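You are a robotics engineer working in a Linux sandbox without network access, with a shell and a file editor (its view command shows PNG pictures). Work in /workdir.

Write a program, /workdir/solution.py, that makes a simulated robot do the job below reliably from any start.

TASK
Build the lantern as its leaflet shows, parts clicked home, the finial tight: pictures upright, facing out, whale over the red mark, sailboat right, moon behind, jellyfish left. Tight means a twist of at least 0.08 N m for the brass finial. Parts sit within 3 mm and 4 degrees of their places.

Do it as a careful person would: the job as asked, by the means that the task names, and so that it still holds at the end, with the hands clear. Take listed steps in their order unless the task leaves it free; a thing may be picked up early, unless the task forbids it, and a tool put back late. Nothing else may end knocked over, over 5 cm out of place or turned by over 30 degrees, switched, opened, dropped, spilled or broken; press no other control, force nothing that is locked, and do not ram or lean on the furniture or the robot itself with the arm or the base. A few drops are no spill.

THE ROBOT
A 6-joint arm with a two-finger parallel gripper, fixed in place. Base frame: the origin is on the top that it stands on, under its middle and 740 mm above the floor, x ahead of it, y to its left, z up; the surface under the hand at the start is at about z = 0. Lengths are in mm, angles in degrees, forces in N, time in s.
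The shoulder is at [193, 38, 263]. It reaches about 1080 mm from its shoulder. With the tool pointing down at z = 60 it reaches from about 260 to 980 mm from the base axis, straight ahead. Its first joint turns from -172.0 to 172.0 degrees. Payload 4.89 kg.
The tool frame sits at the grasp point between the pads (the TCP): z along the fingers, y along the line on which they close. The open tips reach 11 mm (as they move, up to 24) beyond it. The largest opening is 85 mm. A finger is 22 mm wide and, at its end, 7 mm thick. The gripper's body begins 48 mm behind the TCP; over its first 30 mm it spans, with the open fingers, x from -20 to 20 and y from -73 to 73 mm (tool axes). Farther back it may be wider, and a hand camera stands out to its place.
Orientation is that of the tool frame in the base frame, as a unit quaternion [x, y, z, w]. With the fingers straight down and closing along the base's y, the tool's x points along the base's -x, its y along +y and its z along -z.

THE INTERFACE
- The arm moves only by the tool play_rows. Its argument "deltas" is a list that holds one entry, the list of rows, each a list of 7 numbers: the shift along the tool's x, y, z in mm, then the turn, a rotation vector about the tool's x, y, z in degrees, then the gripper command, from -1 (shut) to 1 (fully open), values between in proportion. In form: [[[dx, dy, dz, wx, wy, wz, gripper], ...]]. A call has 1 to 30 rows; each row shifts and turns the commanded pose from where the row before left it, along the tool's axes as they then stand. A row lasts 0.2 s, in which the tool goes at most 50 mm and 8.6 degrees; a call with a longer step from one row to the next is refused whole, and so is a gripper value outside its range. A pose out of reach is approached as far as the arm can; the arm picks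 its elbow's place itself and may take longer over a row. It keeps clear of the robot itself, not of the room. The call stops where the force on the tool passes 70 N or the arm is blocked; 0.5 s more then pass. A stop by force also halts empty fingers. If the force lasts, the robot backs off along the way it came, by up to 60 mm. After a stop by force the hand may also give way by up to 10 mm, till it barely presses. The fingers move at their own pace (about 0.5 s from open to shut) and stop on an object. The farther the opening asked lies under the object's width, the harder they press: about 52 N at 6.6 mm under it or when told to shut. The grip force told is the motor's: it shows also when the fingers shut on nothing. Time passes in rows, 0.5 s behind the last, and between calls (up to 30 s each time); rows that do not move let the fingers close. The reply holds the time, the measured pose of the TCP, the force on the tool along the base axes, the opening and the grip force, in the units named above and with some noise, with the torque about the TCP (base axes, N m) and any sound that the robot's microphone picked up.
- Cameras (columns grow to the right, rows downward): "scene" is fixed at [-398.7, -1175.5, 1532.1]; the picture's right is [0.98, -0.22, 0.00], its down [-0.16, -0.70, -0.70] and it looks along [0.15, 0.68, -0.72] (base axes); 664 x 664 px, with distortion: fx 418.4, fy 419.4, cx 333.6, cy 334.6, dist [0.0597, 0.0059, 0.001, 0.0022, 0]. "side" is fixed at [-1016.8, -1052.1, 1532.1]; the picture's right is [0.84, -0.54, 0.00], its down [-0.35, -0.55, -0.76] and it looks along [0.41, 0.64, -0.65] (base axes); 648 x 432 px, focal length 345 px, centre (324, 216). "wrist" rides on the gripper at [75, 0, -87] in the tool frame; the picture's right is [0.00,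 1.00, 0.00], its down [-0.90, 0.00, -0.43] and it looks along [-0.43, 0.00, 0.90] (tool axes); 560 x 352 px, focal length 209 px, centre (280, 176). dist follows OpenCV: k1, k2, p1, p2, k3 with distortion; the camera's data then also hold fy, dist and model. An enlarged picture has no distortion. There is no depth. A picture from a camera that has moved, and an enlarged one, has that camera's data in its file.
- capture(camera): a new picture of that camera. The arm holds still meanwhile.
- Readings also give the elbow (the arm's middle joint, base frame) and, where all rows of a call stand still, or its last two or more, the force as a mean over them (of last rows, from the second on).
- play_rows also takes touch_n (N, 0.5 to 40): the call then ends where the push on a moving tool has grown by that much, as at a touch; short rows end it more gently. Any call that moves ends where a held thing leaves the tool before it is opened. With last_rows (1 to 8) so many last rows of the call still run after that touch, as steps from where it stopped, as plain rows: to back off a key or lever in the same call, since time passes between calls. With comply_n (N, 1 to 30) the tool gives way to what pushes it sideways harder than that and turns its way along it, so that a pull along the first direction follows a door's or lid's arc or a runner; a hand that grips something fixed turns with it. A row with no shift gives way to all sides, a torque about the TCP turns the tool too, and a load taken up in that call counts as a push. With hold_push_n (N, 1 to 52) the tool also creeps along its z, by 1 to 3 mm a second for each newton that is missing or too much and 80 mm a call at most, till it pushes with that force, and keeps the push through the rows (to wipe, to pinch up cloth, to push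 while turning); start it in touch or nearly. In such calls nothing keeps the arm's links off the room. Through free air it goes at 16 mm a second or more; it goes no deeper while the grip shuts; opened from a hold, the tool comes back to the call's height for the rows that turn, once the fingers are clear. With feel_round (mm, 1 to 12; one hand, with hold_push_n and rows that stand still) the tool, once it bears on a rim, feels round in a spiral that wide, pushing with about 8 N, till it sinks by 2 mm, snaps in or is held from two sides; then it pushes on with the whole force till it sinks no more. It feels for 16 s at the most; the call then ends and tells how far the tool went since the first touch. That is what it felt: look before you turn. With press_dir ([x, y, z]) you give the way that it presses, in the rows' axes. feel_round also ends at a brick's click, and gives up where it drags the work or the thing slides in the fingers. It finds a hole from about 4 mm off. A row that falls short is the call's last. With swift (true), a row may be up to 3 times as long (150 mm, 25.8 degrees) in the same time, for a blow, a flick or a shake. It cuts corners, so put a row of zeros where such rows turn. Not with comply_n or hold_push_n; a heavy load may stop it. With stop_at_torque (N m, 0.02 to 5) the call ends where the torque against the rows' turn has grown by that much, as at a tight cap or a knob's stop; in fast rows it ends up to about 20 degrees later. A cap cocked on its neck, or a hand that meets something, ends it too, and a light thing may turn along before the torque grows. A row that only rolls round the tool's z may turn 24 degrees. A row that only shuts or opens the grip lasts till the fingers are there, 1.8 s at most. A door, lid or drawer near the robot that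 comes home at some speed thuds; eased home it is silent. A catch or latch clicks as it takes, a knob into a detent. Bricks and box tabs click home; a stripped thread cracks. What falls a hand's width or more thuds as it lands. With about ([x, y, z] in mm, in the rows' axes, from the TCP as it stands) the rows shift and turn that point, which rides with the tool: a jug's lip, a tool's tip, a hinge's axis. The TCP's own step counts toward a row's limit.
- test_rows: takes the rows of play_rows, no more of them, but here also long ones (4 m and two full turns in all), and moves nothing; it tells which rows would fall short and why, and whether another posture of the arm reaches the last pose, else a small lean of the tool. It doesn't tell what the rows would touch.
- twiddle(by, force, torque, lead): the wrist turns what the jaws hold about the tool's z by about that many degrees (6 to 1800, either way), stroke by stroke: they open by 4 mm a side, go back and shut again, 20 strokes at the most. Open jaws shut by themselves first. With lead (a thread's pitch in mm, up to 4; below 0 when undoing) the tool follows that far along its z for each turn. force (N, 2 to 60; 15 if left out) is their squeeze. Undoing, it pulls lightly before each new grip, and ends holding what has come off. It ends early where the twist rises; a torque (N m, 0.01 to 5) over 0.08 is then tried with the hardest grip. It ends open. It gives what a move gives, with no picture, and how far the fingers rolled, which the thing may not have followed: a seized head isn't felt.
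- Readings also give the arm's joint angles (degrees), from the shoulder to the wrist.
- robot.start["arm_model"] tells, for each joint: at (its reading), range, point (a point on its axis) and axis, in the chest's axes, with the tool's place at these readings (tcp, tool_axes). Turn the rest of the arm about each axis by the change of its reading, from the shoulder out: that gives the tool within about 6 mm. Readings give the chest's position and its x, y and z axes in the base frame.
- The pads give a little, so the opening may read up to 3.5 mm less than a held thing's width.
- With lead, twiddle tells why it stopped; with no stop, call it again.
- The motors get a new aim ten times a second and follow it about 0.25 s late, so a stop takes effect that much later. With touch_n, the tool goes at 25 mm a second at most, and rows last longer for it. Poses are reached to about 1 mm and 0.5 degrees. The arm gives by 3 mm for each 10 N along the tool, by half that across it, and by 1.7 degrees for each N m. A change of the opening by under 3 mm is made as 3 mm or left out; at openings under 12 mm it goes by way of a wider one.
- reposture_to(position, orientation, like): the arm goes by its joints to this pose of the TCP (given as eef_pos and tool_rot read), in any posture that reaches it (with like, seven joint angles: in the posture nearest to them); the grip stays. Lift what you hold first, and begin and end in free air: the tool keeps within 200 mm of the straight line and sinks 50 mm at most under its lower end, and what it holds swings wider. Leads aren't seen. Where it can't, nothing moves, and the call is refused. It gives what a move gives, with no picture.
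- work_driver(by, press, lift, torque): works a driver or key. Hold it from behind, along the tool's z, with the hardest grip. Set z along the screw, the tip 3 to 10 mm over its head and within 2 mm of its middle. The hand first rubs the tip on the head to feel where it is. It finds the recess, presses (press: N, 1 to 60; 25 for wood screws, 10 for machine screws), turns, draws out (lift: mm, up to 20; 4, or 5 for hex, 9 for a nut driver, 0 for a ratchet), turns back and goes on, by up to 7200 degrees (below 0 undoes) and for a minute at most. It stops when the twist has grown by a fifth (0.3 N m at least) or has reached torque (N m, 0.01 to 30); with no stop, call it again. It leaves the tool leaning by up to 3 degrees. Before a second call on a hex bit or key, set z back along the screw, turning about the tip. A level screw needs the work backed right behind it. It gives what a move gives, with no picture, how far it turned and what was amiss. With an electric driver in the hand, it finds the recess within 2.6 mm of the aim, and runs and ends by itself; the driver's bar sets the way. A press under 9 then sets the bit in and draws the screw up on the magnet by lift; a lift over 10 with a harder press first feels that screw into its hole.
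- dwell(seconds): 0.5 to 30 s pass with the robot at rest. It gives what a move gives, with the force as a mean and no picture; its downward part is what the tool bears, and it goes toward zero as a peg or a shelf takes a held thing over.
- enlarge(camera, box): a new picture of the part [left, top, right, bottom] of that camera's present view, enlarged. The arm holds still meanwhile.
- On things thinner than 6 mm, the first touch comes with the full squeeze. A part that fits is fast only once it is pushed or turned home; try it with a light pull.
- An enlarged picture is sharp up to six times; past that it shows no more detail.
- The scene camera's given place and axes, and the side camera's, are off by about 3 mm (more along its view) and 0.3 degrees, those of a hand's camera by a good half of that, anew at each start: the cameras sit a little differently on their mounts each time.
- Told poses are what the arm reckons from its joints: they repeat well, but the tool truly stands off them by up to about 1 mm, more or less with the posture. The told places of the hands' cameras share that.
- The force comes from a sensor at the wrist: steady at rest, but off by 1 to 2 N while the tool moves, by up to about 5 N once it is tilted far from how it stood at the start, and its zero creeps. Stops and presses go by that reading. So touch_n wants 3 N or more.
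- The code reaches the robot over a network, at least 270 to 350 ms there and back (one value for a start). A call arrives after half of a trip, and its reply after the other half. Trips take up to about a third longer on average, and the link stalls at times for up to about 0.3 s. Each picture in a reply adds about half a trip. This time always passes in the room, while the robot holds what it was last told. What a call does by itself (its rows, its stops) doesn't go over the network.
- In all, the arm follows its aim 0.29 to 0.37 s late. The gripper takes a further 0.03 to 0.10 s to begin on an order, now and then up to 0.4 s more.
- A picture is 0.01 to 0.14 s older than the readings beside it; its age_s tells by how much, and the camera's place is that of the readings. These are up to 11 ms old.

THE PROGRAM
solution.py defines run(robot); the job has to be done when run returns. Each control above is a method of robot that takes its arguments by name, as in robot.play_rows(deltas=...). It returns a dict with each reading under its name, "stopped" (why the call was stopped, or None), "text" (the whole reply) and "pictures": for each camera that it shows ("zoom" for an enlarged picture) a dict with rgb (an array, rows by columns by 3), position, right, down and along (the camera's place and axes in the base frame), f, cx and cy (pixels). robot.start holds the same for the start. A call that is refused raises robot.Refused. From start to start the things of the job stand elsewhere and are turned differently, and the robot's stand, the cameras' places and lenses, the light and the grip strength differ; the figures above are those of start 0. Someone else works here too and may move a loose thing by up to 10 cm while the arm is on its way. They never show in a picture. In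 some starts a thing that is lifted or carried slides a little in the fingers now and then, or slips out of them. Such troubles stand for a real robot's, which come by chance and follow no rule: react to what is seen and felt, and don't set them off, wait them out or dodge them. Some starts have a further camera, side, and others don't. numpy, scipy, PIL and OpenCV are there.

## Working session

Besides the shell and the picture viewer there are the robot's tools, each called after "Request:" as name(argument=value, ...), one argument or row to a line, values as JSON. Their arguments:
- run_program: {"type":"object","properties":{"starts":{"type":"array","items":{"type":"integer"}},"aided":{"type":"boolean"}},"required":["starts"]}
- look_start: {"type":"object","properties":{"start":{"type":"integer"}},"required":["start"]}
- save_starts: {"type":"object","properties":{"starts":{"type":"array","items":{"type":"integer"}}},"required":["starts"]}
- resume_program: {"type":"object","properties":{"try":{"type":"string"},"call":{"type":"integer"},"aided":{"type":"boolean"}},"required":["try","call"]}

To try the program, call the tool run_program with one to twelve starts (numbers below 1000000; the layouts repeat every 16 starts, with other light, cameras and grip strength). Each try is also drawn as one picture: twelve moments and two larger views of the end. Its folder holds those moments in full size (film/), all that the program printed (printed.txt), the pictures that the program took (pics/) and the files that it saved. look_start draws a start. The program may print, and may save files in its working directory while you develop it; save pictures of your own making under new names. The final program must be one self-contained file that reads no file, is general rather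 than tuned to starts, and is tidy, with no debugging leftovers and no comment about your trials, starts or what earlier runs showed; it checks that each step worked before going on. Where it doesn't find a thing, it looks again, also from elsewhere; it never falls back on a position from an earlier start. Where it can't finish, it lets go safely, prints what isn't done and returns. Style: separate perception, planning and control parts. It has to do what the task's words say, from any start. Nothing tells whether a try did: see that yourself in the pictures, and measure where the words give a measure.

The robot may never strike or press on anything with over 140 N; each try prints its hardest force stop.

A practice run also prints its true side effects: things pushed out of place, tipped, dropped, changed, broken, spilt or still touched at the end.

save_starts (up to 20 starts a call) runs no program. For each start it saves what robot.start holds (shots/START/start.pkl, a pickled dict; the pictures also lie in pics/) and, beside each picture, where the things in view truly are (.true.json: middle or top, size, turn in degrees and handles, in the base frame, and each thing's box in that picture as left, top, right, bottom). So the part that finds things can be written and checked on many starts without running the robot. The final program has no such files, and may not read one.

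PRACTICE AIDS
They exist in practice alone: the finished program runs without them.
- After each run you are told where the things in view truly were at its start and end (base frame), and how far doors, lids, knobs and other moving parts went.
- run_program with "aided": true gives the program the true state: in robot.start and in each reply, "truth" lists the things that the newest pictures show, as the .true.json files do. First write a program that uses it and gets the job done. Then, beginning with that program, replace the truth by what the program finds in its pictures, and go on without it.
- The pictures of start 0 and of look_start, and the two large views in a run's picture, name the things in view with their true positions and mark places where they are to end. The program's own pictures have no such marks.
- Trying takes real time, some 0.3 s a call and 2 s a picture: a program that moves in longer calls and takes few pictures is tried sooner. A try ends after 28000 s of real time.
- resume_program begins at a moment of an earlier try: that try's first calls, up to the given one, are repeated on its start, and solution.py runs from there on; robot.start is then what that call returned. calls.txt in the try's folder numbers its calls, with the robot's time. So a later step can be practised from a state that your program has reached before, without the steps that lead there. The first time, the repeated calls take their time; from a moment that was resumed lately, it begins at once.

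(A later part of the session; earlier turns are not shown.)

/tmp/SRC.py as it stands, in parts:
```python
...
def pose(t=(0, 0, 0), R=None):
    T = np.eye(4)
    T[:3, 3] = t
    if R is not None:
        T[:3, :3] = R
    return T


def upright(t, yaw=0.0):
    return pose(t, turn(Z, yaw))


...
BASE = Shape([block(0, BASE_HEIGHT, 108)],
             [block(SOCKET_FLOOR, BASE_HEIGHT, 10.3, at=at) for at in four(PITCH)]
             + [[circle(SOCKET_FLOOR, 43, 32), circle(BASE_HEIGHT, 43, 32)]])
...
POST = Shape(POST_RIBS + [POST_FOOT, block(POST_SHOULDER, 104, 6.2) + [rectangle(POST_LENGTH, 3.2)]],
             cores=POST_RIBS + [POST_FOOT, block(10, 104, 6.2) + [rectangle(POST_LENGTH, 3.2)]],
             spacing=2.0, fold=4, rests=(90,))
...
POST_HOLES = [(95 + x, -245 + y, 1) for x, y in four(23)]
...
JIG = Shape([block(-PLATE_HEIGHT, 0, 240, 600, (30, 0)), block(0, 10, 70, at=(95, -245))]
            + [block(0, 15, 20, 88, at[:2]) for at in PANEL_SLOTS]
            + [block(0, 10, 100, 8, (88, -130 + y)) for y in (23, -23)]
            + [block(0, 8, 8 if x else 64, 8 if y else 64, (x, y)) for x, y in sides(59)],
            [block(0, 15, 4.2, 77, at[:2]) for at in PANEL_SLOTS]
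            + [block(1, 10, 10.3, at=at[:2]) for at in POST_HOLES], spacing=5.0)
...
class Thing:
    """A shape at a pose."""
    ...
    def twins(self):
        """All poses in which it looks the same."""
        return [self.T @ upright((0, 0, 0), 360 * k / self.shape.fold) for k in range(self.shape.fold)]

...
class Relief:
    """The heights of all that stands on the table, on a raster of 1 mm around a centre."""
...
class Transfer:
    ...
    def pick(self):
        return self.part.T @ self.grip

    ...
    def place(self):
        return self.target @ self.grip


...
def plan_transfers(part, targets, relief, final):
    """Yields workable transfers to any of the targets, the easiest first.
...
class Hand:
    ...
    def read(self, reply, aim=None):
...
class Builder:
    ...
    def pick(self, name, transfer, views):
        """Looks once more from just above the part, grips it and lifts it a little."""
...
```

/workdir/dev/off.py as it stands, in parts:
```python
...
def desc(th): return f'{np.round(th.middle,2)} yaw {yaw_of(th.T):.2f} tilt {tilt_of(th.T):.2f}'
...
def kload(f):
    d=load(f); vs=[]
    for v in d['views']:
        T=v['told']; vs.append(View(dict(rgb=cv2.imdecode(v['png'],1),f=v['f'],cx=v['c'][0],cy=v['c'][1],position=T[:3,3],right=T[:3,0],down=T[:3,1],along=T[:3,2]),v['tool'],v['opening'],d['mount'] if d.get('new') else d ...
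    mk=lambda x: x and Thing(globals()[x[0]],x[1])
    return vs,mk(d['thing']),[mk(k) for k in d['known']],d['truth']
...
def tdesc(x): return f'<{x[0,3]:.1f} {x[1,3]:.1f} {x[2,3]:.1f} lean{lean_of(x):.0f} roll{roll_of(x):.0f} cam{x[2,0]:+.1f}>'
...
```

```bash
cd /workdir/dev; sed -n 1,260p src/h_job.py
```

```text
class Step:
    """A part's place on its support, how deep it goes in from the first touch, and whether it clicks."""

    def __init__(self, name, shape, support, seat, entry, clicks=False):
        self.name, self.shape, self.support = name, shape, support
        self.seat, self.entry, self.clicks = seat, entry, clicks


STEPS = [Step("LED puck", PUCK, "base", pose((0, 0, SOCKET_FLOOR)), 10, True)]
STEPS += [Step(f"post {k + 1}", POST, "base", pose((*at, SOCKET_FLOOR)), 10, True) for k, at in enumerate(four(PITCH))]
STEPS += [Step(picture + " panel", PANEL, "base", upright(turn(Z, yaw) @ (PITCH, 0, BASE_HEIGHT), yaw),
               SOCKET_FLOOR + POST_LENGTH - BASE_HEIGHT)
          for picture, yaw in (("whale", 180), ("sailboat", -90), ("moon", 0), ("jellyfish", 90))]
STEPS += [Step("top frame", FRAME, "base", pose((0, 0, SOCKET_FLOOR + POST_SHOULDER)), 7),
          Step("roof", ROOF, "top frame", pose((0, 0, FRAME_HEIGHT - ROOF_SPIGOT)), ROOF_SPIGOT, True),
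          Step("finial", FINIAL, "roof", pose((0, 0, ROOF_BOSS)), ROOF_HEIGHT - ROOF_BOSS)]

HOLDERS = {POST: (POST_HOLES, 9), PANEL: (PANEL_SLOTS, 15), FRAME: ([FRAME_REST], 0)}   # places and depth
OFFSETS = [(0, 0), (0, 0)] + [(r * x, r * y) for r in (1.1, 2.2) for x, y in sides(1) + four(0.8)]
TIGHT = 0.125           # N m
THREAD_PITCH = 1.0


def around(things, margin):
    """Points that frame the things in a picture."""
    corners = np.vstack([apply(thing.T, thing.shape.corners) for thing in things])
    return np.vstack([corners + margin * side * axis for axis in (X, Y) for side in (1, -1)])


class Scene:
    """Knows where the things are, takes the hand about among them and looks for them."""

    def __init__(self, hand):
        self.hand = hand
        self.parts = {}         # where each thing was last seen; a held or lost one is left out
        self.lost_at = {}       # where a part left the fingers
        self.read = set()       # the panels whose pose is known from their picture
        self.built = []         # the parts that are in the lantern

    @property
    def jig(self):
        return self.parts["jig"]

    def known(self, *but):
        return [Thing(KEEP_OUT, self.jig.T)] + [part for name, part in self.parts.items() if name not in but]

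    def relief(self, *but):
        return Relief(self.known(*but), self.jig.middle)

    def seat_of(self, step):
        return Thing(step.shape, self.parts[step.support].T @ step.seat)

    def holders(self, shape, *but):
        """The jig's free places for this kind of part."""
        places = [Thing(shape, self.jig.T @ pose(place)) for place in HOLDERS.get(shape, [()])[0]]
        return [place for place in places
                if all(np.linalg.norm(place.middle - other.middle) > 25 for other in self.known(*but))]

    def way_to(self, goal, opening=85):
        return route(self.hand.aim, goal, self.relief(), (self.hand.opening, opening), self.hand.load)

    def travel(self, goal, opening=None):
        hand = self.hand
        opening = hand.order if opening is None else opening
        up, across, down = self.way_to(goal, opening)
        if opening == hand.order:
            hand.move(up, across, down)
        else:
            if up[2, 3] > hand.aim[2, 3] + 1:
                hand.move(up)
            hand.order = opening
            hand.move(across, down)

    def find_base(self):
        """Looks from where the hand is, from above anything roof-coloured, then all round the robot."""
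        hand, height = self.hand, 360.0
        picture = hand.robot.start["pictures"]["scene"]
        room = View(picture, np.eye(4), 0, told_place(picture))
        _, _, stats, centres = cv2.connectedComponentsWithStats(colour_mask(room.rgb, ROOF).astype(np.uint8))
        hints = room.at_height(centres[1:][np.argsort(-stats[1:, cv2.CC_STAT_AREA])][:8], 30.0)
        bearings = [np.arctan2(y, x) for x, y, _ in hints if 300 < np.hypot(x, y) < 950][:2]
        here = np.arctan2(hand.pose[1, 3], hand.pose[0, 3])
        bearings += sorted(np.radians(np.arange(-90, 91, 22.5)), key=lambda b: abs(b - here))
        score, base = search_base(hand.lens)
        note("find base", score, base)  # DEV
        for bearing in bearings:
            if score > 0.55:
                break
            spot = np.array([600 * np.cos(bearing), 600 * np.sin(bearing), height])
            goal = pose(spot, pointing_down(np.degrees(bearing) + 60))
            for swing_by in (0, 15, 30):
                clear = turned(hand.aim, turn(Z, -np.sign(here) * swing_by), COLUMN)
                corners = [clear, shifted(clear, (height - clear[2, 3]) * Z), goal]
                if hand.can_reach(corners):
                    hand.move(*corners)
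                    score, base = search_base(hand.look())
                    break
            note("find base", score, base)  # DEV
        if score <= 0.55:
            raise Stuck("the base is nowhere to be seen")
        return base

    def survey(self):
        """Measures the base and the camera's mount, then finds the other parts."""
        hand, base = self.hand, self.find_base()
        self.parts = {"jig": Thing(JIG, base.T), "base": base}
        views = []
        for distance, spin, aside, ahead in [(330, 0, 20, 8), (240, -90, 0, 14), (330, -180, -20, 8),
                                             (240, -180, 0, 14), (240, 0, 0, 14)]:
            self.travel(viewpoint(base.middle, distance, yaw_of(base.T) + spin, aside, ahead), 85)
            views.append(hand.look(around([base], 22)))
        hand.mount, base = calibrate(base, views, hand.told_mount)
        keep("calibrate", views, base)  # DEV
        note("mount", hand.mount[:3, 3], rotvec(hand.mount[:3, :3] @ hand.told_mount[:3, :3].T), agreement(base, views))  # DEV
        if agreement(base, views) < FAIR:
            raise Stuck("the base could not be measured")
        wide = self.overviews(0)
        jig = fit(Thing(JIG, base.T), views + wide, (2, 2, 0.01, 0.01, 0.01, 1), 2.0, [base], pivot=base.middle)
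        keep("survey", wide, jig)  # DEV
        self.parts = {"jig": jig, "base": base, "top frame": Thing(FRAME, jig.T @ pose(FRAME_REST))}
        self.parts.update({f"post {k + 1}": Thing(POST, jig.T @ pose(at)) for k, at in enumerate(POST_HOLES)})
        self.parts.update({f"panel {k + 1}": Thing(PANEL, jig.T @ pose(at)) for k, at in enumerate(PANEL_SLOTS)})
        for name, shape in (("roof", ROOF), ("finial", FINIAL), ("LED puck", PUCK)):
            for score, part in search_table(shape, wide, self.known(), jig)[:1]:
                note("survey", name, score, part)  # DEV
                if score > 0.3:
                    self.parts[name] = part

    def overviews(self, round_, near=None):
        """Pictures of the whole work area, or of its part near a point; other ones in each round."""
        if near is None:
            places = [(-40, 0), (-40, 170), (-20, -260)] if round_ % 2 == 0 else [(40, -330), (-110, -100), (50, 130)]
            places = apply(self.jig.T, np.c_[places, np.zeros(3)])
        else:
            places = near + 20 * self.jig.T[:3, 0] + np.array(directions(3)) @ turn(Z, 60 * (round_ + 1)) * 85
        views = []
        for place in places:
            goal = pose((*place[:2], 250 + 15 * round_), pointing_down(easy_yaw(place, yaw_of(self.jig.T), 360)))
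            goal = shifted(goal, max(0.0, headroom_lacking(goal, self.relief(), 85)) * Z)
            if self.hand.can_reach(self.way_to(goal)):
                self.travel(goal, 85)
                views.append(self.hand.look(None if near is None else near + grid((-130, 130), (-170, 170), [0])))
        return views

    def close_views(self, name, things):
        """Two enlarged pictures of a part, from different sides."""
        part, hand = things[0], self.hand
        if part.shape is PANEL and tilt_of(part.T) % 150 < 30:
            yaws = [easy_yaw(part.middle, yaw_of(part.T) + 90, 180)]
        else:
            yaws = [yaw_of(self.jig.T) + spin for spin in (0, 90, -90, 180)]
        for first, second in stereo_views(things, self.known(name), self.relief(), yaws)[:12]:
            if np.linalg.norm(second - hand.aim) < np.linalg.norm(first - hand.aim):
                first, second = second, first
            if hand.can_reach(self.way_to(first) + route(first, second, self.relief(), (85,))):
                views = []
                for goal in (first, second):
                    self.travel(goal, 85)
                    views.append(hand.look(around(things, 14)))
                return views
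        return []

    def refit(self, support, views, leeway, loose=()):
        """Measures a support anew, with what is built on it. Returns how it has moved."""
        posts = [name for name in self.built if support == "base" and self.parts[name].shape is POST]
        group = [self.parts[name] for name in [support] + posts]
        others = self.known(support, *posts) + list(loose)
        motion = fit_together(group, views, (leeway, leeway, 0.03, 0.005, 0.005, 0.3 * leeway), 1.2, others)
        score = agreement(group[0].moved(motion), views, others + group[1:])
        note("support", support, score, group[0].moved(motion), "by", apply(motion, group[0].middle) - group[0].middle)  # DEV
        if score < 0.7 * FAIR:
            return np.eye(4)
        for name in {"base": ["base"] + self.built, "jig": []}.get(support, [support]):
            self.parts[name] = self.parts[name].moved(motion)
        return motion

    def examine(self, step, name, guess):
        """Measures a part from close by. Returns it with the pictures, or None if it isn't there."""
        self.parts[name] = guess
        at_lantern = np.linalg.norm((guess.middle - self.parts["base"].middle)[:2]) < 60
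        views = self.close_views(name, [guess, self.parts[step.support]] if at_lantern else [guess])
        if views and at_lantern:
            self.refit(step.support, views, 2.0)
        del self.parts[name]
        if not views:
            return None
        score, part = measure(guess, views, self.known(), self.relief(), self.holders(step.shape) + [self.seat_of(step)])
        note("examine", name, score, part, "guess", guess)  # DEV
        keep("examine " + name, views, part, self.known())  # DEV
        twin = any(other.shape is part.shape and other.error(part)[0] < 6 for other in self.parts.values())
        return (part, views) if score > FAIR and not twin else None

    def guesses(self, step):
        """Yields names and poses under which the part may be found: the last known first, then those of a search."""
        near = self.lost_at.get(step.name)
        if step.name in self.parts:
            near = self.parts[step.name].middle
            yield step.name, self.parts[step.name]
        elif step.shape is PANEL and near is None:
            yield from [(name, part) for name, part in self.parts.items() if name.startswith("panel")]
        for round_, near in enumerate([None] * 2 if near is None else [near * (1, 1, 0)] * 2 + [None] * 2):
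            views = self.overviews(round_, near)
            likely = self.holders(step.shape) + [self.seat_of(step)]
            found = search_table(step.shape, views, self.known(), self.jig, likely, near) if views else []
            keep("search " + step.name, views, found[0][1] if found else None, self.known())  # DEV
            note("search", step.name, *[x for f in found[:3] for x in f])  # DEV
            tried = []
            for score, part in found:
                if score > 0.3 and len(tried) < 2 and all(part.error(other)[0] > 15 for other in tried):
                    tried.append(part)
                    yield step.name, part

    def locate(self, step):
        """The step's part, freshly measured, with the pictures of it."""
        for name, guess in self.guesses(step):
            found = self.examine(step, name, guess)
            if found:
                part, views = found
                if step.shape is PANEL:
                    picture, part = read_panel(part, views, self.known(), guess)
                    if picture:
                        name = picture + " panel"
                        self.read.add(name)
                self.parts[name] = part
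                if name == step.name:
                    return part, views
            self.read.discard(step.name)
        raise Stuck(f"the {step.name} is nowhere to be seen")


class Builder:
    """Works through the leaflet's steps."""

    def __init__(self, robot):
        self.hand = Hand(robot)
        self.scene = Scene(self.hand)
        self.transfer = None    # the one under way
        self.failed = []        # tool poses of the grips that came to nothing
        self.fastened = set()

    def choose(self, name, part, targets, final):
        """The easiest transfer that the arm can carry out, or None. One that failed before comes last."""
        def alike(a, b):
            return np.linalg.norm((a - b)[:3, 3]) < 10 and np.linalg.norm(rotvec(a[:3, :3].T @ b[:3, :3])) < 20

        relief, refused, fallback = self.scene.relief(name), [], None
        for transfer in plan_transfers(part, targets, relief, final):
            repeated = any(alike(transfer.pick, tool) for tool in self.failed)
            if repeated and fallback or any(alike(transfer.pick, t.pick) and alike(transfer.place, t.place) for t in refused):
                continue
            load = Thing(part.shape, inverse(transfer.grip))
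            way = self.scene.way_to(stood_off(transfer.pick), transfer.opening) + [transfer.pick]
            way += route(transfer.pick, transfer.place, relief, (transfer.width,), load) + [stood_off(transfer.place)]
            if not self.hand.can_reach(way):
                refused.append(transfer)
                if len(refused) > 25:
                    break
            elif repeated:
```

```bash
cd /workdir/dev; sed -n 260,520p src/h_job.py
```

```text
            elif repeated:
                fallback = transfer
            else:
                return transfer
        return fallback

    def pick(self, name, transfer, views):
        """Looks once more from just above the part, grips it and lifts it a little."""
        hand, scene = self.hand, self.scene
        self.transfer, known = transfer, scene.known(name)
        scene.travel(stood_off(transfer.pick), transfer.opening)
        view = hand.look(around([transfer.part], 8))
        part = fit(transfer.part, views + [view], (0.7, 0.7, 0.3, 0.1, 0.1, 0.3), 1.2, known)
        note("pick", name, agreement(part, [view], known), part, "tool", transfer.pick, transfer.opening)  # DEV
        keep("pick " + name, [view], part, known)  # DEV
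        good, total = confirmed_edges(part, [view], known)
        if good < 0.6 * FAIR * (total - 20):
            raise Trouble(f"the {name} is no longer where it was")
        goal = part.T @ transfer.grip
        hand.settle(stood_off(goal, 35))
        short = hand.feel(hand.pose[:3, 2] * (inverse(hand.pose) @ goal)[2, 3], 8, 5.0)
        if short < 2.5:
            hand.grip(transfer.width - 3 if transfer.width == PANEL_WIDTH else 0)
        if short >= 2.5 or not -2.7 < hand.opening - transfer.width < 2.5:
            hand.grip(transfer.opening)
            hand.move(stood_off(hand.aim))
            raise Trouble(f"the fingers did not get hold of the {name}")
        planned, seen = Thing(part.shape, inverse(transfer.grip)), part.moved(inverse(hand.pose))
        hand.width, hand.load = transfer.width, planned.moved(pose((seen.middle - planned.middle) * (1, 0, 1)))
        del scene.parts[name]
        hand.move(shifted(hand.aim, 20 * (part.T[:3, 2] if tilt_of(part.T) < 20 else Z)), step=10.0)

    def take_aim(self, support):
        """Looks at the held part, which may have slid, and at the support under it."""
        hand, scene, transfer = self.hand, self.scene, self.transfer
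        view = hand.look(around([hand.load.moved(hand.pose)], 10))
        score, held = measure_held(hand.load.moved(hand.pose), view, scene.known())
        note("hold", score, held, held.moved(inverse(hand.pose)).T[:3, 3], "prior", hand.load.T[:3, 3], rotvec(held.moved(inverse(hand.pose)).T[:3, :3] @ hand.load.T[:3, :3].T))  # DEV
        keep("hold", [view], held, scene.known())  # DEV
        hand.load = held.moved(inverse(hand.pose))
        if support:
            wider = hand.look(around([held, Thing(held.shape, transfer.target)], 45))
            transfer.target = scene.refit(support, [view, wider], 0.7, [held]) @ transfer.target

    def height(self):
        """How far the held part is above its target."""
        return float((self.hand.pose @ self.hand.load.T - self.transfer.target)[2, 3])

    def sink(self, entry, enough, zero):
        """Feels the held part down, slowly at the mouth of its place. Returns whether it got low enough."""
        hand = self.hand
        for _ in range(6):
            if self.height() > entry - 12:
                hand.feel(-(self.height() - max(entry - 14, -5)) * Z, 4, 0.8)
            else:
                hand.feel(-(self.height() + 5) * Z, 6, 3.0)
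            reached = self.height()
            note("sink", reached, hand.stopped[:20])  # DEV
            if hand.stopped and reached > enough:
                hand.press(-Z, 4 if hand.load.shape is PANEL and reached > entry - 14 else 10, zero, steps=4)
                if self.height() > max(reached - 1.2, enough):
                    return False
            elif reached < enough:
                return True
        return False

    def lower(self, support, entry, enough):
        """Lowers the held part until it is less than enough above its target, trying about if it catches.

        Returns the force that the sensor reads with the part hanging free.
        """
        def tool_at(height, offset=(0, 0)):
            target = self.transfer.target
            return shifted(target, height * Z + target[:3, :2] @ offset) @ inverse(hand.load.T)

        hand = self.hand
        self.scene.travel(tool_at(entry + 14))
        for offset in OFFSETS if entry else OFFSETS[:1]:
            self.take_aim(support)
            hand.settle(tool_at(entry + 3, offset), hand.load.T[:3, 3])
            zero = hand.force
            note("lower", offset, apply(hand.pose, hand.load.T[:3, 3]) - self.transfer.target[:3, 3])  # DEV
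            if self.sink(entry, enough, zero):
                return zero
            hand.move(shifted(hand.aim, (entry + 10 - self.height()) * Z), step=8.0)
        raise Trouble("the part would not go in")

    def release(self, name, opening):
        hand = self.hand
        self.scene.parts[name] = hand.load.moved(hand.pose)
        hand.let_go(opening)
        hand.move(stood_off(hand.aim), step=15.0)

    def put_in(self, step):
        """Sets the held part into the lantern and pushes it home."""
        hand, clicks = self.hand, self.hand.clicks
        zero = self.lower(step.support, step.entry, step.entry - 2 if step.shape is FINIAL else 3.5)
        if step.clicks and hand.clicks == clicks:
            hand.press(-Z, 56, zero)
        elif self.height() > 1 and step.shape is not FINIAL:
            hand.press(-Z, 10, zero, steps=4)
        note("put", step.name, self.height(), hand.clicks - clicks)  # DEV
        if step.clicks and hand.clicks > clicks:
            self.fastened.add(step.name)
        self.release(step.name, self.transfer.release)

    def stage(self, step, part, views):
        """Stands the part up in a free place, or failing that lays it down where it is easier to take."""
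        name, shape, scene = step.name, step.shape, self.scene
        spots = free_spots(shape, scene.relief(name), scene.jig, part.middle)
        holders = [place.T @ upright((0, 0, 0), yaw) for place in scene.holders(shape, name)
                   for yaw in range(0, 360, 180 if shape is PANEL else 90)]
        choices = [(holders, HOLDERS[shape][1])] if holders else []
        choices += [([T for spot in spots for T in resting_at(shape, spot, tilt)], 0)
                    for tilt in shape.rests if abs(tilt) <= 90]
        for targets, entry in choices:
            transfer = self.choose(name, part, targets, False)
            if transfer:
                note("stage", name, Thing(shape, transfer.target), "tool", transfer.place)  # DEV
                self.pick(name, transfer, views)
                self.lower("jig" if entry else None, entry, 5.0)
                self.release(name, transfer.release)
                return
        raise Stuck(f"there is no way to get hold of the {name}")

    def press_home(self, step, part):
        """Presses on a part's top with the finger tips; on the roof, to both sides of its stud."""
        hand = self.hand
        opening, height = (11, ROOF_BOSS) if step.shape is ROOF else (0, step.shape.corners[:, 2].max())
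        top = apply(part.T, (0, 0, height))
        goal = pose(top + tip_depth(opening) * Z, pointing_down(easy_yaw(top, yaw_of(part.T), 90)))
        self.scene.travel(stood_off(goal, 20), opening)
        hand.settle(stood_off(goal, 14))
        zero = hand.force
        hand.feel(-18 * Z, 5, 2.0)
        if hand.press(-Z, 62, zero):
            self.fastened.add(step.name)
        hand.move(stood_off(goal, 30))

    def screw_on(self, step, finial):
        """Turns the finial, which sits on its stud, until two tries in a row find it tight."""
        hand, lowest = self.hand, self.scene.seat_of(step).T[2, 3]
        foot, tight = finial.T[:3, 3].copy(), 0

        def gripping(R):
            return pose(foot + (4 + tip_depth(22)) * Z, R)

        goal = gripping(pointing_down(easy_yaw(foot, yaw_of(self.scene.jig.T), 360)))
        self.scene.travel(stood_off(goal, 25), 36)
        for _ in range(10):
            hand.settle(goal)
            rolled = hand.twiddle(600, TIGHT, THREAD_PITCH)
            note("twiddle", rolled, hand.stopped)  # DEV
            tight = tight + 1 if "torque asked" in hand.stopped else 0
            if tight > 1 and rolled < 20 or hand.opening < 10:
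                break
            foot[2] = max(lowest, foot[2] - THREAD_PITCH * rolled / 360)
            goal = gripping(swing(hand.pose[:3, 2], -Z) @ hand.pose[:3, :3])
        if tight > 1:
            self.fastened.add(step.name)
        hand.grip(40)
        hand.move(stood_off(hand.aim), step=15.0)

    def set_aside(self, step):
        """Puts a held part back where it was taken, or else down on a free spot."""
        hand, scene, transfer = self.hand, self.scene, self.transfer
        try:
            hand.move(shifted(hand.aim, 15 * Z), step=8.0)
            held_in = [place for place in scene.holders(step.shape) if place.error(transfer.part)[0] < 4]
            transfer.target = transfer.part.T
            self.lower("jig" if held_in else None, HOLDERS[step.shape][1] if held_in else 0, 5.0)
        except Dropped:
            raise
        except Trouble:
            held = hand.load.moved(hand.pose)
            for spot in free_spots(step.shape, scene.relief(), scene.jig, held.middle, 1):
                below = held.middle[2] - apply(held.T, held.shape.corners)[:, 2].min()
                scene.travel(shifted(hand.pose, spot + (below + 25) * Z - held.middle))
            hand.feel(-40 * Z, 5, 3.0)
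        self.release(step.name, transfer.opening)

    def advance(self, step, pressed):
        """Looks at a part and does what it needs next. Returns whether it is in its place for good."""
        scene = self.scene
        part, views = scene.locate(step)
        seat = scene.seat_of(step)
        distance, angle = part.error(seat)
        aside = np.linalg.norm((part.middle - seat.middle)[:2])
        note("STEP", step.name, "error", distance, angle)  # DEV
        needs_fastening = step.clicks or step.shape is FINIAL
        if distance < 2.4 and angle < 3.2 and (step.name in self.fastened or not needs_fastening or len(pressed) > 1):
            scene.parts[step.name] = seat if step.shape is POST else part
            return True
        if needs_fastening and aside < 3 and distance < step.entry - 2 and angle < 7 and len(pressed) < 3:
            pressed.append(distance)
            (self.screw_on if step.shape is FINIAL else self.press_home)(step, part)
            return False
        self.fastened.discard(step.name)
        unread = step.shape is PANEL and step.name not in scene.read
        transfer = None if unread else self.choose(step.name, part, seat.twins(), True)
        if transfer:
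            pressed.clear()
            self.pick(step.name, transfer, views)
            self.put_in(step)
        else:
            self.stage(step, part, views)
        return False

    def install(self, step):
        """Works on one part until a look shows it in its place, fastened."""
        hand, scene, pressed = self.hand, self.scene, []
        for _ in range(16):
            self.transfer = None
            try:
                try:
                    if self.advance(step, pressed):
                        scene.built.append(step.name)
                        return
                except Trouble as trouble:
                    note("TROUBLE", step.name, trouble)  # DEV
                    if self.transfer:
                        self.failed.append(self.transfer.pick)
                    if hand.load is not None:
                        self.set_aside(step)
                    if isinstance(trouble, Dropped):
                        raise
            except Dropped as drop:
                note("DROPPED", step.name, drop.args[0])  # DEV
                print(f"The {step.name} left the fingers; looking for it.")
                scene.read.discard(step.name)
                scene.lost_at[step.name] = drop.args[0].middle
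                hand.play(line(hand.aim, shifted(hand.aim, 70 * Z), 20.0))
        raise Stuck(f"the {step.name} could not be put in its place")

    def withdraw(self):
        """Lets go of anything still held, as low as can be, and takes the hand up and clear."""
        hand = self.hand
        if hand.load is not None:
            hand.load = None
            hand.feel(-(hand.pose[2, 3] - 20) * Z, 5, 5.0)
            hand.grip(min(85, hand.opening + 15))
        hand.play(line(hand.aim, shifted(hand.aim, max(0.0, 340 - hand.aim[2, 3]) * Z), 25.0))
        hand.grip(85)


def run(robot):
    builder = Builder(robot)
    try:
        builder.scene.survey()
        for step in STEPS:
            builder.install(step)
        print("The lantern is built.")
    except (Trouble, Stuck, robot.Refused) as trouble:
        print(f"Stopped: {trouble}.")
        print("Not done: " + ", ".join(step.name for step in STEPS if step.name not in builder.scene.built))
    builder.withdraw()
```

```bash
cd /workdir/runs; ls | tail -12; cd 014_start0; grep -v '^      \.' log.txt | awk '/DROPPED/{f=1} f' | cut -c1-190 | head -90
```

```text
012_start0
013_start2
014_start0
014_start1
014_start11
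014_start12
014_start14
014_start3
014_start4
014_start5
014_start7
014_start9
DROPPED post 1 [277.0 -455.0 132.1 y0.1 t0.0]
   truth grooved post [281.0, -407.0, 27.0] 90.00 105 # 9
search post 1 0.80 [281.1 -407.5 27.5 y90.1 t105.2] 0.80 [281.1 -407.5 27.5 y90.1 t105.2] 0.80 [281.1 -407.5 27.5 y90.1 t105.2]
examine post 1 0.80 [281.4 -407.1 27.0 y86.8 t104.9] guess [281.1 -407.5 27.5 y90.1 t105.2]
   truth grooved post [281.0, -407.0, 27.0] 90.00 105 # 10
STEP post 1 error 60.35 104.93
stage post 1 [215.8 -610.2 16.0 y90.0 t90.0] tool <215.8 -639.7 36.2 lean18 roll2>
pick post 1 0.68 [281.4 -407.2 27.0 y86.8 t104.9] tool <280.3 -430.5 54.0 lean5 roll7> 32
   truth grooved post [281.0, -407.0, 27.0] 90.00 105 # 11
hold 0.63 [215.5 -610.2 30.3 y90.0 t89.9] (-28.68 0.08 12.50) prior (-28.70 0.00 12.52) (0.05 -0.00 -0.14)
   truth grooved post [215.0, -610.0, 30.0] 81.00 92 # 12
lower (0, 0) (-0.33 0.09 2.75)
sink 1.68 stopped in row 5: th
examine post 1 0.84 [215.7 -609.8 16.2 y89.9 t90.0] guess [215.6 -609.8 18.0 y90.0 t89.7]
   truth grooved post [216.0, -610.0, 16.0] -118.00 90 # 13
STEP post 1 error 179.96 90.00
stage post 1 [215.8 -610.2 16.0 y90.0 t90.0] tool <215.8 -583.1 34.9 lean6 roll2>
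pick post 1 0.82 [215.7 -609.8 16.1 y89.9 t90.0] tool <215.7 -582.8 35.1 lean6 roll2> 32
   truth grooved post [216.0, -610.0, 16.0] -118.00 90 # 14
hold 0.65 [215.8 -610.5 30.7 y89.5 t90.2] (-81.09 -0.15 10.23) prior (-80.96 0.00 10.26) (-0.02 0.01 0.09)
   truth grooved post [216.0, -610.0, 30.0] -177.00 90 # 15
lower (0, 0) (0.16 -0.27 3.44)
sink 3.49 stopped in row 4: th
examine post 1 0.83 [216.1 -610.3 16.2 y90.0 t90.0] guess [216.1 -610.7 19.1 y89.7 t90.5]
   truth grooved post [216.0, -610.0, 16.0] -140.00 90 # 16
STEP post 1 error 180.26 90.00
stage post 1 [215.8 -610.2 16.0 y90.0 t90.0] tool <215.8 -583.1 34.9 lean6 roll2>
pick post 1 0.79 [216.1 -610.5 16.4 y90.0 t90.0] tool <216.1 -583.3 35.1 lean6 roll2> 32
   truth grooved post [216.0, -610.0, 16.0] -140.00 90 # 17
hold 0.60 [215.1 -609.6 30.2 y90.5 t89.8] (-81.10 0.27 10.21) prior (-81.13 0.00 10.15) (0.03 -0.00 -0.15)
   truth grooved post [215.0, -610.0, 30.0] -7.00 90 # 18
lower (0, 0) (0.23 0.15 2.70)
sink 0.20 stopped in row 5: th
examine post 1 0.83 [215.4 -609.9 16.0 y90.4 t90.0] guess [215.7 -609.8 16.5 y90.6 t89.8]
   truth grooved post [215.0, -610.0, 16.0] -140.00 90 # 19
STEP post 1 error 180.15 90.00
stage post 1 [215.8 -610.2 16.0 y90.0 t90.0] tool <215.8 -583.1 34.9 lean6 roll2>
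pick post 1 0.78 [215.5 -609.9 16.0 y90.4 t90.0] tool <215.2 -582.9 35.0 lean6 roll2> 32
   truth grooved post [215.0, -610.0, 16.0] -140.00 90 # 20
hold 0.63 [216.2 -611.1 29.7 y89.6 t90.1] (-81.47 0.01 10.18) prior (-81.32 0.00 10.21) (-0.00 0.01 -0.02)
   truth grooved post [216.0, -611.0, 30.0] -163.00 90 # 21
lower (0, 0) (-0.03 -0.03 3.34)
sink 0.04 stopped in row 6: th
examine post 1 0.86 [215.8 -609.9 16.1 y89.8 t90.0] guess [215.6 -610.1 16.0 y89.6 t90.1]
   truth grooved post [216.0, -610.0, 16.0] -140.00 90 # 22
STEP post 1 error 180.00 90.00
stage post 1 [215.8 -610.2 16.0 y90.0 t90.0] tool <215.8 -583.1 34.9 lean6 roll2>
pick post 1 0.78 [215.8 -610.0 16.2 y89.8 t90.0] tool <215.9 -582.9 35.0 lean6 roll2> 32
   truth grooved post [216.0, -610.0, 16.0] -140.00 90 # 23
hold 0.66 [215.8 -610.8 29.9 y90.1 t90.0] (-81.42 0.05 10.71) prior (-81.35 0.00 10.70) (-0.01 0.01 -0.03)
   truth grooved post [216.0, -611.0, 30.0] -15.00 90 # 24
lower (0, 0) (0.01 0.00 3.51)
sink 0.11 stopped in row 6: th
examine post 1 0.79 [216.0 -610.3 16.7 y86.4 t90.3] guess [215.9 -610.2 16.1 y90.3 t90.0]
   truth grooved post [216.0, -610.0, 16.0] -140.00 90 # 25
STEP post 1 error 180.13 90.40
stage post 1 [215.8 -610.2 16.0 y90.0 t90.0] tool <215.8 -583.2 35.4 lean6 roll2>
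pick post 1 0.78 [216.0 -610.2 16.6 y86.4 t90.3] tool <215.1 -583.2 35.9 lean6 roll1> 32
   truth grooved post [216.0, -610.0, 16.0] -140.00 90 # 26
hold 0.67 [216.9 -610.3 30.0 y90.2 t90.2] (-81.16 0.55 11.10) prior (-81.18 0.00 11.04) (0.06 0.01 -0.30)
   truth grooved post [217.0, -610.0, 30.0] -11.00 90 # 27
lower (0, 0) (0.26 -0.29 4.08)
sink 0.78 stopped in row 7: th
examine post 1 0.85 [215.5 -610.4 16.2 y89.9 t90.0] guess [215.6 -610.4 16.6 y89.7 t90.2]
   truth grooved post [215.0, -610.0, 16.0] -140.00 90 # 28
STEP post 1 error 180.54 90.00
stage post 1 [215.8 -610.2 16.0 y90.0 t90.0] tool <215.8 -583.1 34.9 lean6 roll2>
pick post 1 0.77 [215.6 -610.4 16.0 y89.9 t90.0] tool <215.5 -583.4 35.1 lean6 roll2> 32
   truth grooved post [215.0, -610.0, 16.0] -140.00 90 # 29
hold 0.67 [215.8 -610.3 29.9 y90.1 t89.7] (-81.91 0.34 10.23) prior (-81.91 0.00 10.22) (0.04 -0.01 -0.16)
   truth grooved post [215.0, -610.0, 30.0] -35.00 90 # 30
lower (0, 0) (0.04 -0.26 2.19)
sink -0.31 stopped in row 7: th
examine post 1 0.86 [215.5 -610.3 16.3 y90.1 t90.0] guess [215.8 -610.3 15.9 y90.3 t89.8]
   truth grooved post [215.0, -610.0, 16.0] -140.00 90 # 31
STEP post 1 error 180.44 90.00
stage post 1 [215.8 -610.2 16.0 y90.0 t90.0] tool <215.8 -583.1 34.9 lean6 roll2>
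pick post 1 0.82 [215.5 -610.3 16.6 y90.1 t90.0] tool <215.5 -583.3 35.2 lean6 roll2> 32
   truth grooved post [215.0, -610.0, 16.0] -140.00 90 # 32
hold 0.63 [215.6 -610.0 30.0 y89.9 t90.0] (-81.53 0.48 10.16) prior (-81.64 0.00 10.07) (0.04 -0.00 -0.26)
   truth grooved post [215.0, -610.0, 30.0] -10.00 90 # 33
lower (0, 0) (0.28 -0.24 2.72)
sink 0.12 stopped in row 6: th
examine post 1 0.85 [216.2 -610.6 16.1 y89.7 t90.0] guess [216.5 -610.4 16.2 y89.6 t89.9]
   truth grooved post [216.0, -610.0, 16.0] -140.00 90 # 34
STEP post 1 error 180.55 90.00
stage post 1 [215.8 -610.2 16.0 y90.0 t90.0] tool <215.8 -583.1 34.9 lean6 roll2>
pick post 1 0.80 [216.3 -610.6 15.9 y89.6 t90.0] tool <216.4 -583.6 35.0 lean6 roll2> 32
   truth grooved post [216.0, -610.0, 16.0] -140.00 90 # 35
hold 0.70 [215.6 -611.7 28.9 y89.9 t93.5] (-81.78 0.22 8.46) prior (-80.86 0.00 10.09) (0.01 -3.33 -0.11)
```

```bash
cd /workdir/runs/014_start0; ls | head -5; wc -l calls.txt; sed -n 95,135p calls.txt | cut -c1-220
```

```text
calls.txt
film
film.png
k001_calibrate.pkl
k002_survey.pkl
388 calls.txt
95 210.9 s play_rows
96 211.3 s enlarge
97 214.5 s play_rows
98 214.8 s enlarge
99 219.9 s test_rows
100 221.4 s play_rows
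101 225.8 s play_rows
102 226.2 s enlarge
103 228.7 s play_rows
104 231.2 s play_rows
105 232.6 s play_rows
106 235.0 s play_rows
107 237.2 s play_rows
108 237.5 s enlarge
109 240.6 s play_rows
110 242.3 s play_rows
111 243.7 s play_rows
112 246.3 s play_rows
113 246.8 s test_rows
114 248.5 s play_rows
115 252.7 s play_rows
116 253.0 s enlarge
117 256.2 s play_rows
118 256.5 s enlarge
119 261.5 s test_rows
120 263.1 s play_rows
121 267.5 s play_rows
122 267.8 s enlarge
123 270.3 s play_rows
124 272.9 s play_rows
125 274.4 s play_rows
126 276.8 s play_rows
127 279.0 s play_rows
128 279.3 s enlarge
129 282.4 s play_rows
130 284.3 s play_rows
131 285.7 s play_rows
132 288.3 s play_rows
133 288.8 s test_rows
134 290.6 s play_rows
135 294.7 s play_rows
```

```bash
cd /workdir/dev; cat > t4.py <<'EOF'
exec(open('/workdir/dev/off.py').read())
vs,part,known,truth=kload(sorted(glob.glob('/workdir/runs/014_start0/k013*'))[0])
print(desc(part), part.T[:3,2])
jig=[k for k in known if k.shape is JIG][0]; base=[k for k in known if k.shape is BASE][0]
relief=Relief(known,jig.middle)
seat=Thing(POST,base.T@pose((41,41,8)))
t0=time.time()
holders=[jig.T@pose(POST_HOLES[0])@upright((0,0,0),y) for y in range(0,360,90)]
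for nm,targets,final in (('final',seat.twins(),True),('holder',holders,False),('seat',seat.twins(),False)):
    ts=list(itertools.islice(plan_transfers(part,targets,relief,final),40))
    print(nm,len(ts),time.time()-t0)
    for t in ts[:12]: print('  ',tdesc(t.pick),tdesc(t.place),t.opening,t.release, np.round(t.pick[:3,2],2),np.round(t.place[:3,2],2))
EOF
python3 t4.py
```

```text
[ 215.65 -609.8    16.18] yaw 89.93 tilt 90.00 [ 1.22333719e-03  9.99999252e-01 -7.42482708e-07]
final 0 0.0006964206695556641
holder 0 0.08537459373474121
seat 4 0.1860196590423584
   <215.7 -569.2 36.2 lean30 roll2 cam-0.5> <276.3 -469.2 110.6 lean60 roll3 cam+0.9> 32 27 [-0.   -0.5  -0.87] [-0.    0.87 -0.5 ]
   <215.7 -569.2 36.2 lean30 roll2 cam-0.5> <256.3 -449.2 110.6 lean60 roll55 cam+0.9> 32 27 [-0.   -0.5  -0.87] [ 0.87  0.   -0.5 ]
   <215.7 -596.2 36.2 lean30 roll2 cam-0.5> <276.3 -469.2 83.6 lean60 roll3 cam+0.9> 32 27 [-0.   -0.5  -0.87] [-0.    0.87 -0.5 ]
   <215.6 -621.2 36.2 lean30 roll2 cam-0.5> <276.3 -469.2 58.6 lean60 roll3 cam+0.9> 32 27 [-0.   -0.5  -0.87] [-0.    0.87 -0.5 ]
```

```bash
cd /workdir/runs/014_start9; grep -v '^      \.' log.txt | awk '/DROPPED/{f=1} f' | cut -c1-190 | head -20; grep -n -B14 DROPPED log.txt | cut -c1-200; cd ../014_start3;  grep -v '^      \.' log.txt | awk '/finial/&&/examine/{f=1} f' | cut -c1-190 | head -42
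```

```text
DROPPED sailboat panel [257.6 -479.1 180.8 y-118.7 t0.3]
   truth sailboat panel [374.0, -336.0, 11.0] -15.00 90 # 31
search sailboat panel 0.88 [373.7 -335.4 10.9 y74.5 t89.9] 0.88 [373.7 -335.4 10.7 y74.8 t90.2] 0.88 [373.7 -335.4 10.6 y-105.3 t90.2]
examine sailboat panel 0.90 [373.6 -335.8 11.2 y75.3 t89.8] guess [373.7 -335.4 10.9 y74.5 t89.9]
   truth sailboat panel [374.0, -336.0, 11.0] -15.00 90 # 32
read 0.20 moon
STEP sailboat panel error 246.44 169.68
313-read 0.71 sailboat
314-STEP sailboat panel error 182.48 90.10
315-      . 445.40 <187.4 -406.4 133.6 lean0 roll-1> (-0.20 -0.14 -0.18) F [0.2, 0.4, 0.2] T [-0.05, 0.02, -0.02] o 85.20  
316-      . 448.20 <310.3 -364.8 143.9 lean0 roll17> (0.39 0.17 0.21) F [-0.6, 0.1, 0.3] T [-0.02, -0.12, -0.01] o 20.40  
317-      .  pic (-1.18 0.83 -0.01)
318-pick sailboat panel 0.86 [309.7 -365.0 53.8 y179.9 t0.1] tool <309.9 -365.0 98.7 lean0 roll17> 21
319-   truth sailboat panel [310.0, -365.0, 53.0] -90.00 0 # 30
320-      . 451.00 <310.4 -364.6 134.1 lean0 roll17> (0.61 0.42 0.26) F [0.5, -0.1, 0.0] T [0.0, 0.05, 0.0] o 20.40  
321-      . 452.60 <309.5 -365.4 134.1 lean0 roll17> (-0.04 -0.21 0.36) F [-0.2, -0.2, 0.5] T [0.03, -0.04, 0.01] o 20.40  
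322-      . 455.20 <309.8 -365.2 97.9 lean0 roll17> (0.32 0.03 -0.73) F [0.0, 0.6, 0.3] T [-0.08, -0.01, 0.01] o 20.40  
323-      . 456.60 <309.8 -365.2 98.0 lean0 roll17> (0.32 0.03 -0.63) F [0.2, 0.5, 0.5] T [-0.05, -0.01, 0.01] o 2.80  
324-      . 459.00 <309.9 -365.4 118.5 lean0 roll17> (0.40 -0.17 -0.13) F [0.2, 0.4, -0.2] T [-0.05, 0.02, -0.01] o 2.80  
325-      . 463.20 <257.5 -479.2 225.0 lean0 roll-54> (0.00 0.00 0.00) F [-0.1, 0.4, 0.4] T [-0.08, -0.02, -0.01] o 0.00 stopped in row 17: the held thing left the tool; the command 
326-TROUBLE sailboat panel <<run_path>.Thing object at 0x7f36aee9ef90>
327:DROPPED sailboat panel [257.6 -479.1 180.8 y-118.7 t0.3]
examine finial 0.84 [127.0 -569.5 11.7 y-0.6 t86.0] guess [126.7 -570.2 5.9 y-171.4 t135.8]
   truth brass finial [127.0, -570.0, 11.0] 93.00 85 # 52
STEP finial error 216.62 86.00
stage finial [105.6 -570.1 11.5 y180.0 t86.0] tool <103.4 -570.1 28.0 lean14 roll-106>
pick finial 0.76 [127.0 -569.5 11.6 y-179.5 t86.0] tool <124.9 -569.6 28.1 lean14 roll-104> 40
   truth brass finial [127.0, -570.0, 11.0] 93.00 85 # 53
hold 0.77 [107.3 -569.6 23.9 y179.7 t84.2] (-9.75 0.35 21.89) prior (-8.71 0.00 19.93) (0.00 1.93 0.01)
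   truth brass finial [106.0, -570.0, 25.0] 92.00 85 # 54
lower (0, 0) (-0.36 -0.16 3.02)
sink -1.28 stopped in row 10: t
examine finial 0.86 [104.5 -570.9 11.4 y179.7 t86.0] guess [105.3 -570.7 10.3 y179.7 t85.9]
   truth brass finial [104.0, -571.0, 11.0] 92.00 85 # 55
STEP finial error 229.25 86.00
stage finial [105.6 -570.1 11.5 y180.0 t86.0] tool <106.9 -570.1 28.5 lean2 roll-100>
pick finial 0.85 [104.5 -570.9 11.4 y179.5 t86.0] tool <105.9 -570.9 28.4 lean2 roll-99> 40
   truth brass finial [104.0, -571.0, 11.0] 92.00 85 # 56
hold 0.73 [105.7 -570.5 25.6 y-180.0 t86.0] (-9.82 0.04 17.71) prior (-9.77 0.00 17.71) (-0.00 0.02 -0.01)
   truth brass finial [106.0, -571.0, 25.0] 93.00 86 # 57
lower (0, 0) (0.43 0.13 2.76)
sink 0.06 stopped in row 8: th
examine finial 0.86 [105.9 -570.2 11.3 y-179.2 t86.0] guess [105.9 -570.2 11.6 y-180.0 t86.0]
   truth brass finial [106.0, -570.0, 11.0] 93.00 85 # 58
STEP finial error 228.28 86.00
stage finial [105.6 -570.1 11.5 y180.0 t86.0] tool <106.9 -570.1 28.5 lean2 roll-100>
pick finial 0.86 [105.9 -570.2 11.3 y-179.1 t86.0] tool <107.3 -570.2 28.3 lean2 roll-101> 40
   truth brass finial [106.0, -570.0, 11.0] 93.00 85 # 59
hold 0.75 [105.3 -570.0 25.6 y-179.5 t86.0] (-10.24 0.08 18.26) prior (-10.19 0.00 18.26) (-0.00 0.02 -0.02)
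   truth brass finial [105.0, -570.0, 25.0] 93.00 86 # 60
lower (0, 0) (0.43 0.05 3.00)
sink -0.20 stopped in row 8: th
examine finial 0.86 [105.9 -571.5 11.3 y-178.3 t86.0] guess [105.8 -571.0 11.3 y-179.5 t85.9]
   truth brass finial [106.0, -571.0, 11.0] 94.00 85 # 61
STEP finial error 228.76 86.00
stage finial [105.6 -570.1 11.5 y180.0 t86.0] tool <106.9 -570.1 28.5 lean2 roll-100>
pick finial 0.87 [105.9 -571.5 11.3 y-178.6 t86.0] tool <107.3 -571.5 28.3 lean2 roll-101> 40
   truth brass finial [106.0, -571.0, 11.0] 94.00 85 # 62
hold 0.76 [105.4 -570.4 25.4 y179.8 t86.2] (-9.48 0.15 17.95) prior (-9.39 0.00 17.97) (0.00 0.03 0.01)
   truth brass finial [105.0, -571.0, 25.0] 92.00 86 # 63
lower (0, 0) (-0.33 -0.20 2.75)
sink -0.15 stopped in row 8: th
examine finial 0.87 [105.4 -570.5 11.5 y179.7 t86.0] guess [105.3 -570.3 11.3 y179.8 t86.3]
   truth brass finial [105.0, -571.0, 11.0] 92.00 85 # 64
```

```bash
cd /workdir/runs/014_start1; grep -v '^      \.' log.txt | awk '/DROPPED/{f=1} f' | cut -c1-170 | head -70
```

```text
DROPPED whale panel [199.9 -254.2 156.2 y-179.6 t0.4]
   truth whale panel [200.0, -254.0, 53.0] -90.00 0 # 27
search whale panel 0.68 [202.6 -254.1 53.3 y10.8 t177.2] 0.67 [202.6 -254.1 53.3 y10.4 t177.2] 0.54 [202.3 -254.1 59.1 y0.4 t3.0]
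examine whale panel 0.90 [200.4 -254.4 53.2 y0.4 t0.0] guess [202.6 -254.1 53.3 y10.8 t177.2]
   truth whale panel [200.0, -254.0, 53.0] -90.00 0 # 28
read 0.90 whale
STEP whale panel error 235.50 0.19
pick whale panel 0.73 [200.3 -254.4 53.2 y-179.7 t0.1] tool <200.4 -254.4 98.2 lean0 roll1> 21
   truth whale panel [200.0, -254.0, 53.0] -90.00 0 # 29
hold 0.75 [194.1 -488.5 181.2 y-179.8 t0.1] (0.09 -0.01 88.87) prior (0.07 0.00 88.89) (0.02 -0.02 -0.16)
   truth whale panel [194.0, -488.0, 181.0] -90.00 0 # 30
support base 0.85 [234.6 -489.0 18.0 y0.1 t0.0] by (0.10 -0.07 0.00)
lower (0, 0) (0.51 0.12 98.80)
sink 82.10 
sink -0.00 stopped in row 30: t
put whale panel -0.00 0
support base 0.71 [234.9 -489.1 18.0 y0.1 t0.0] by (0.29 -0.07 0.01)
examine whale panel 0.91 [194.1 -488.8 71.2 y-179.9 t0.0] guess [193.9 -489.1 71.0 y-179.8 t0.2]
   truth whale panel [194.0, -489.0, 71.0] -90.00 0 # 31
read 0.87 whale
STEP whale panel error 0.43 0.00
examine panel 2 0.89 [310.2 -254.7 53.5 y0.1 t0.0] guess [310.2 -254.4 53.0 y0.1 t0.0]
   truth jellyfish panel [310.0, -255.0, 53.0] -90.00 0 # 32
read 0.89 jellyfish
examine panel 3 0.86 [200.3 -364.8 53.1 y0.1 t0.0] guess [200.5 -364.6 53.0 y0.1 t0.0]
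   truth moon panel [200.0, -365.0, 53.0] -90.00 0 # 33
read 0.81 moon
examine panel 4 0.84 [310.3 -364.7 53.3 y0.2 t0.0] guess [310.5 -364.4 53.0 y0.1 t0.0]
   truth sailboat panel [310.0, -365.0, 53.0] -90.00 0 # 34
read 0.68 sailboat
STEP sailboat panel error 182.64 89.90
pick sailboat panel 0.91 [310.3 -364.7 53.4 y-179.9 t0.0] tool <310.3 -364.7 98.3 lean0 roll17> 21
   truth sailboat panel [310.0, -365.0, 53.0] -90.00 0 # 35
hold 0.74 [234.8 -530.5 180.0 y-90.0 t0.2] (-0.30 0.05 89.10) prior (0.16 0.00 88.95) (0.02 0.02 -0.11)
   truth sailboat panel [235.0, -530.0, 180.0] 0.00 0 # 36
support base 0.78 [234.3 -489.4 18.0 y0.0 t0.0] by (-0.55 -0.29 0.00)
lower (0, 0) (0.21 0.10 99.36)
sink 81.56 
sink 6.96 stopped in row 28: t
hold 0.77 [234.0 -530.6 176.3 y-89.9 t0.4] (-0.26 0.09 89.11) prior (-0.30 0.05 89.10) (0.01 0.00 -0.08)
   truth sailboat panel [234.0, -531.0, 169.0] 0.00 0 # 37
support base 0.77 [234.4 -489.2 18.1 y0.0 t0.0] by (0.08 0.15 0.00)
lower (0, 0) (0.07 -0.13 99.14)
sink 80.84 
sink 13.14 stopped in row 25: t
hold 0.67 [233.9 -530.1 176.1 y-89.9 t0.4] (-0.28 -0.01 89.12) prior (-0.26 0.09 89.11) (0.06 -0.00 -0.04)
   truth sailboat panel [234.0, -530.0, 163.0] 0.00 0 # 38
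support base 0.83 [234.4 -489.2 18.1 y0.0 t0.0] by (0.02 0.03 0.00)
lower (1.1, 0.0) (-0.32 -0.95 98.53)
sink 81.93 
sink 13.23 stopped in row 25: t
hold 0.72 [234.7 -529.8 175.8 y-89.9 t0.2] (-0.23 0.07 89.13) prior (-0.28 -0.01 89.12) (-0.04 0.01 0.00)
   truth sailboat panel [235.0, -530.0, 163.0] 0.00 0 # 39
support base 0.77 [234.5 -489.6 18.1 y0.1 t0.0] by (0.12 -0.40 0.00)
lower (0.0, 1.1) (0.99 -0.33 98.91)
sink 81.52 
sink 13.11 stopped in row 25: t
hold 0.69 [236.3 -530.4 176.0 y-89.9 t0.2] (-0.23 -0.01 89.14) prior (-0.23 0.07 89.13) (0.04 0.00 -0.00)
   truth sailboat panel [236.0, -530.0, 163.0] 0.00 0 # 40
support base 0.80 [235.5 -490.1 18.1 y0.5 t0.0] by (0.94 -0.45 0.00)
lower (-1.1, 0.0) (0.30 0.95 98.71)
sink 81.81 
sink 13.21 stopped in row 26: t
hold 0.74 [235.0 -529.4 167.8 y-90.1 t0.8] (0.57 -0.08 97.03) prior (-0.23 -0.01 89.14) (-0.01 -0.57 0.20)
   truth sailboat panel [236.0, -530.0, 163.0] 0.00 0 # 41
support base 0.73 [235.6 -489.1 18.1 y0.4 t0.0] by (0.12 0.96 0.00)
lower (0.0, -1.1) (-0.67 -0.79 99.61)
sink 80.71 
sink 5.41 stopped in row 28: t
hold 0.73 [234.0 -529.5 176.9 y-89.7 t0.1] (0.44 -0.13 97.04) prior (0.57 -0.08 97.03) (0.02 -0.06 0.05)
```

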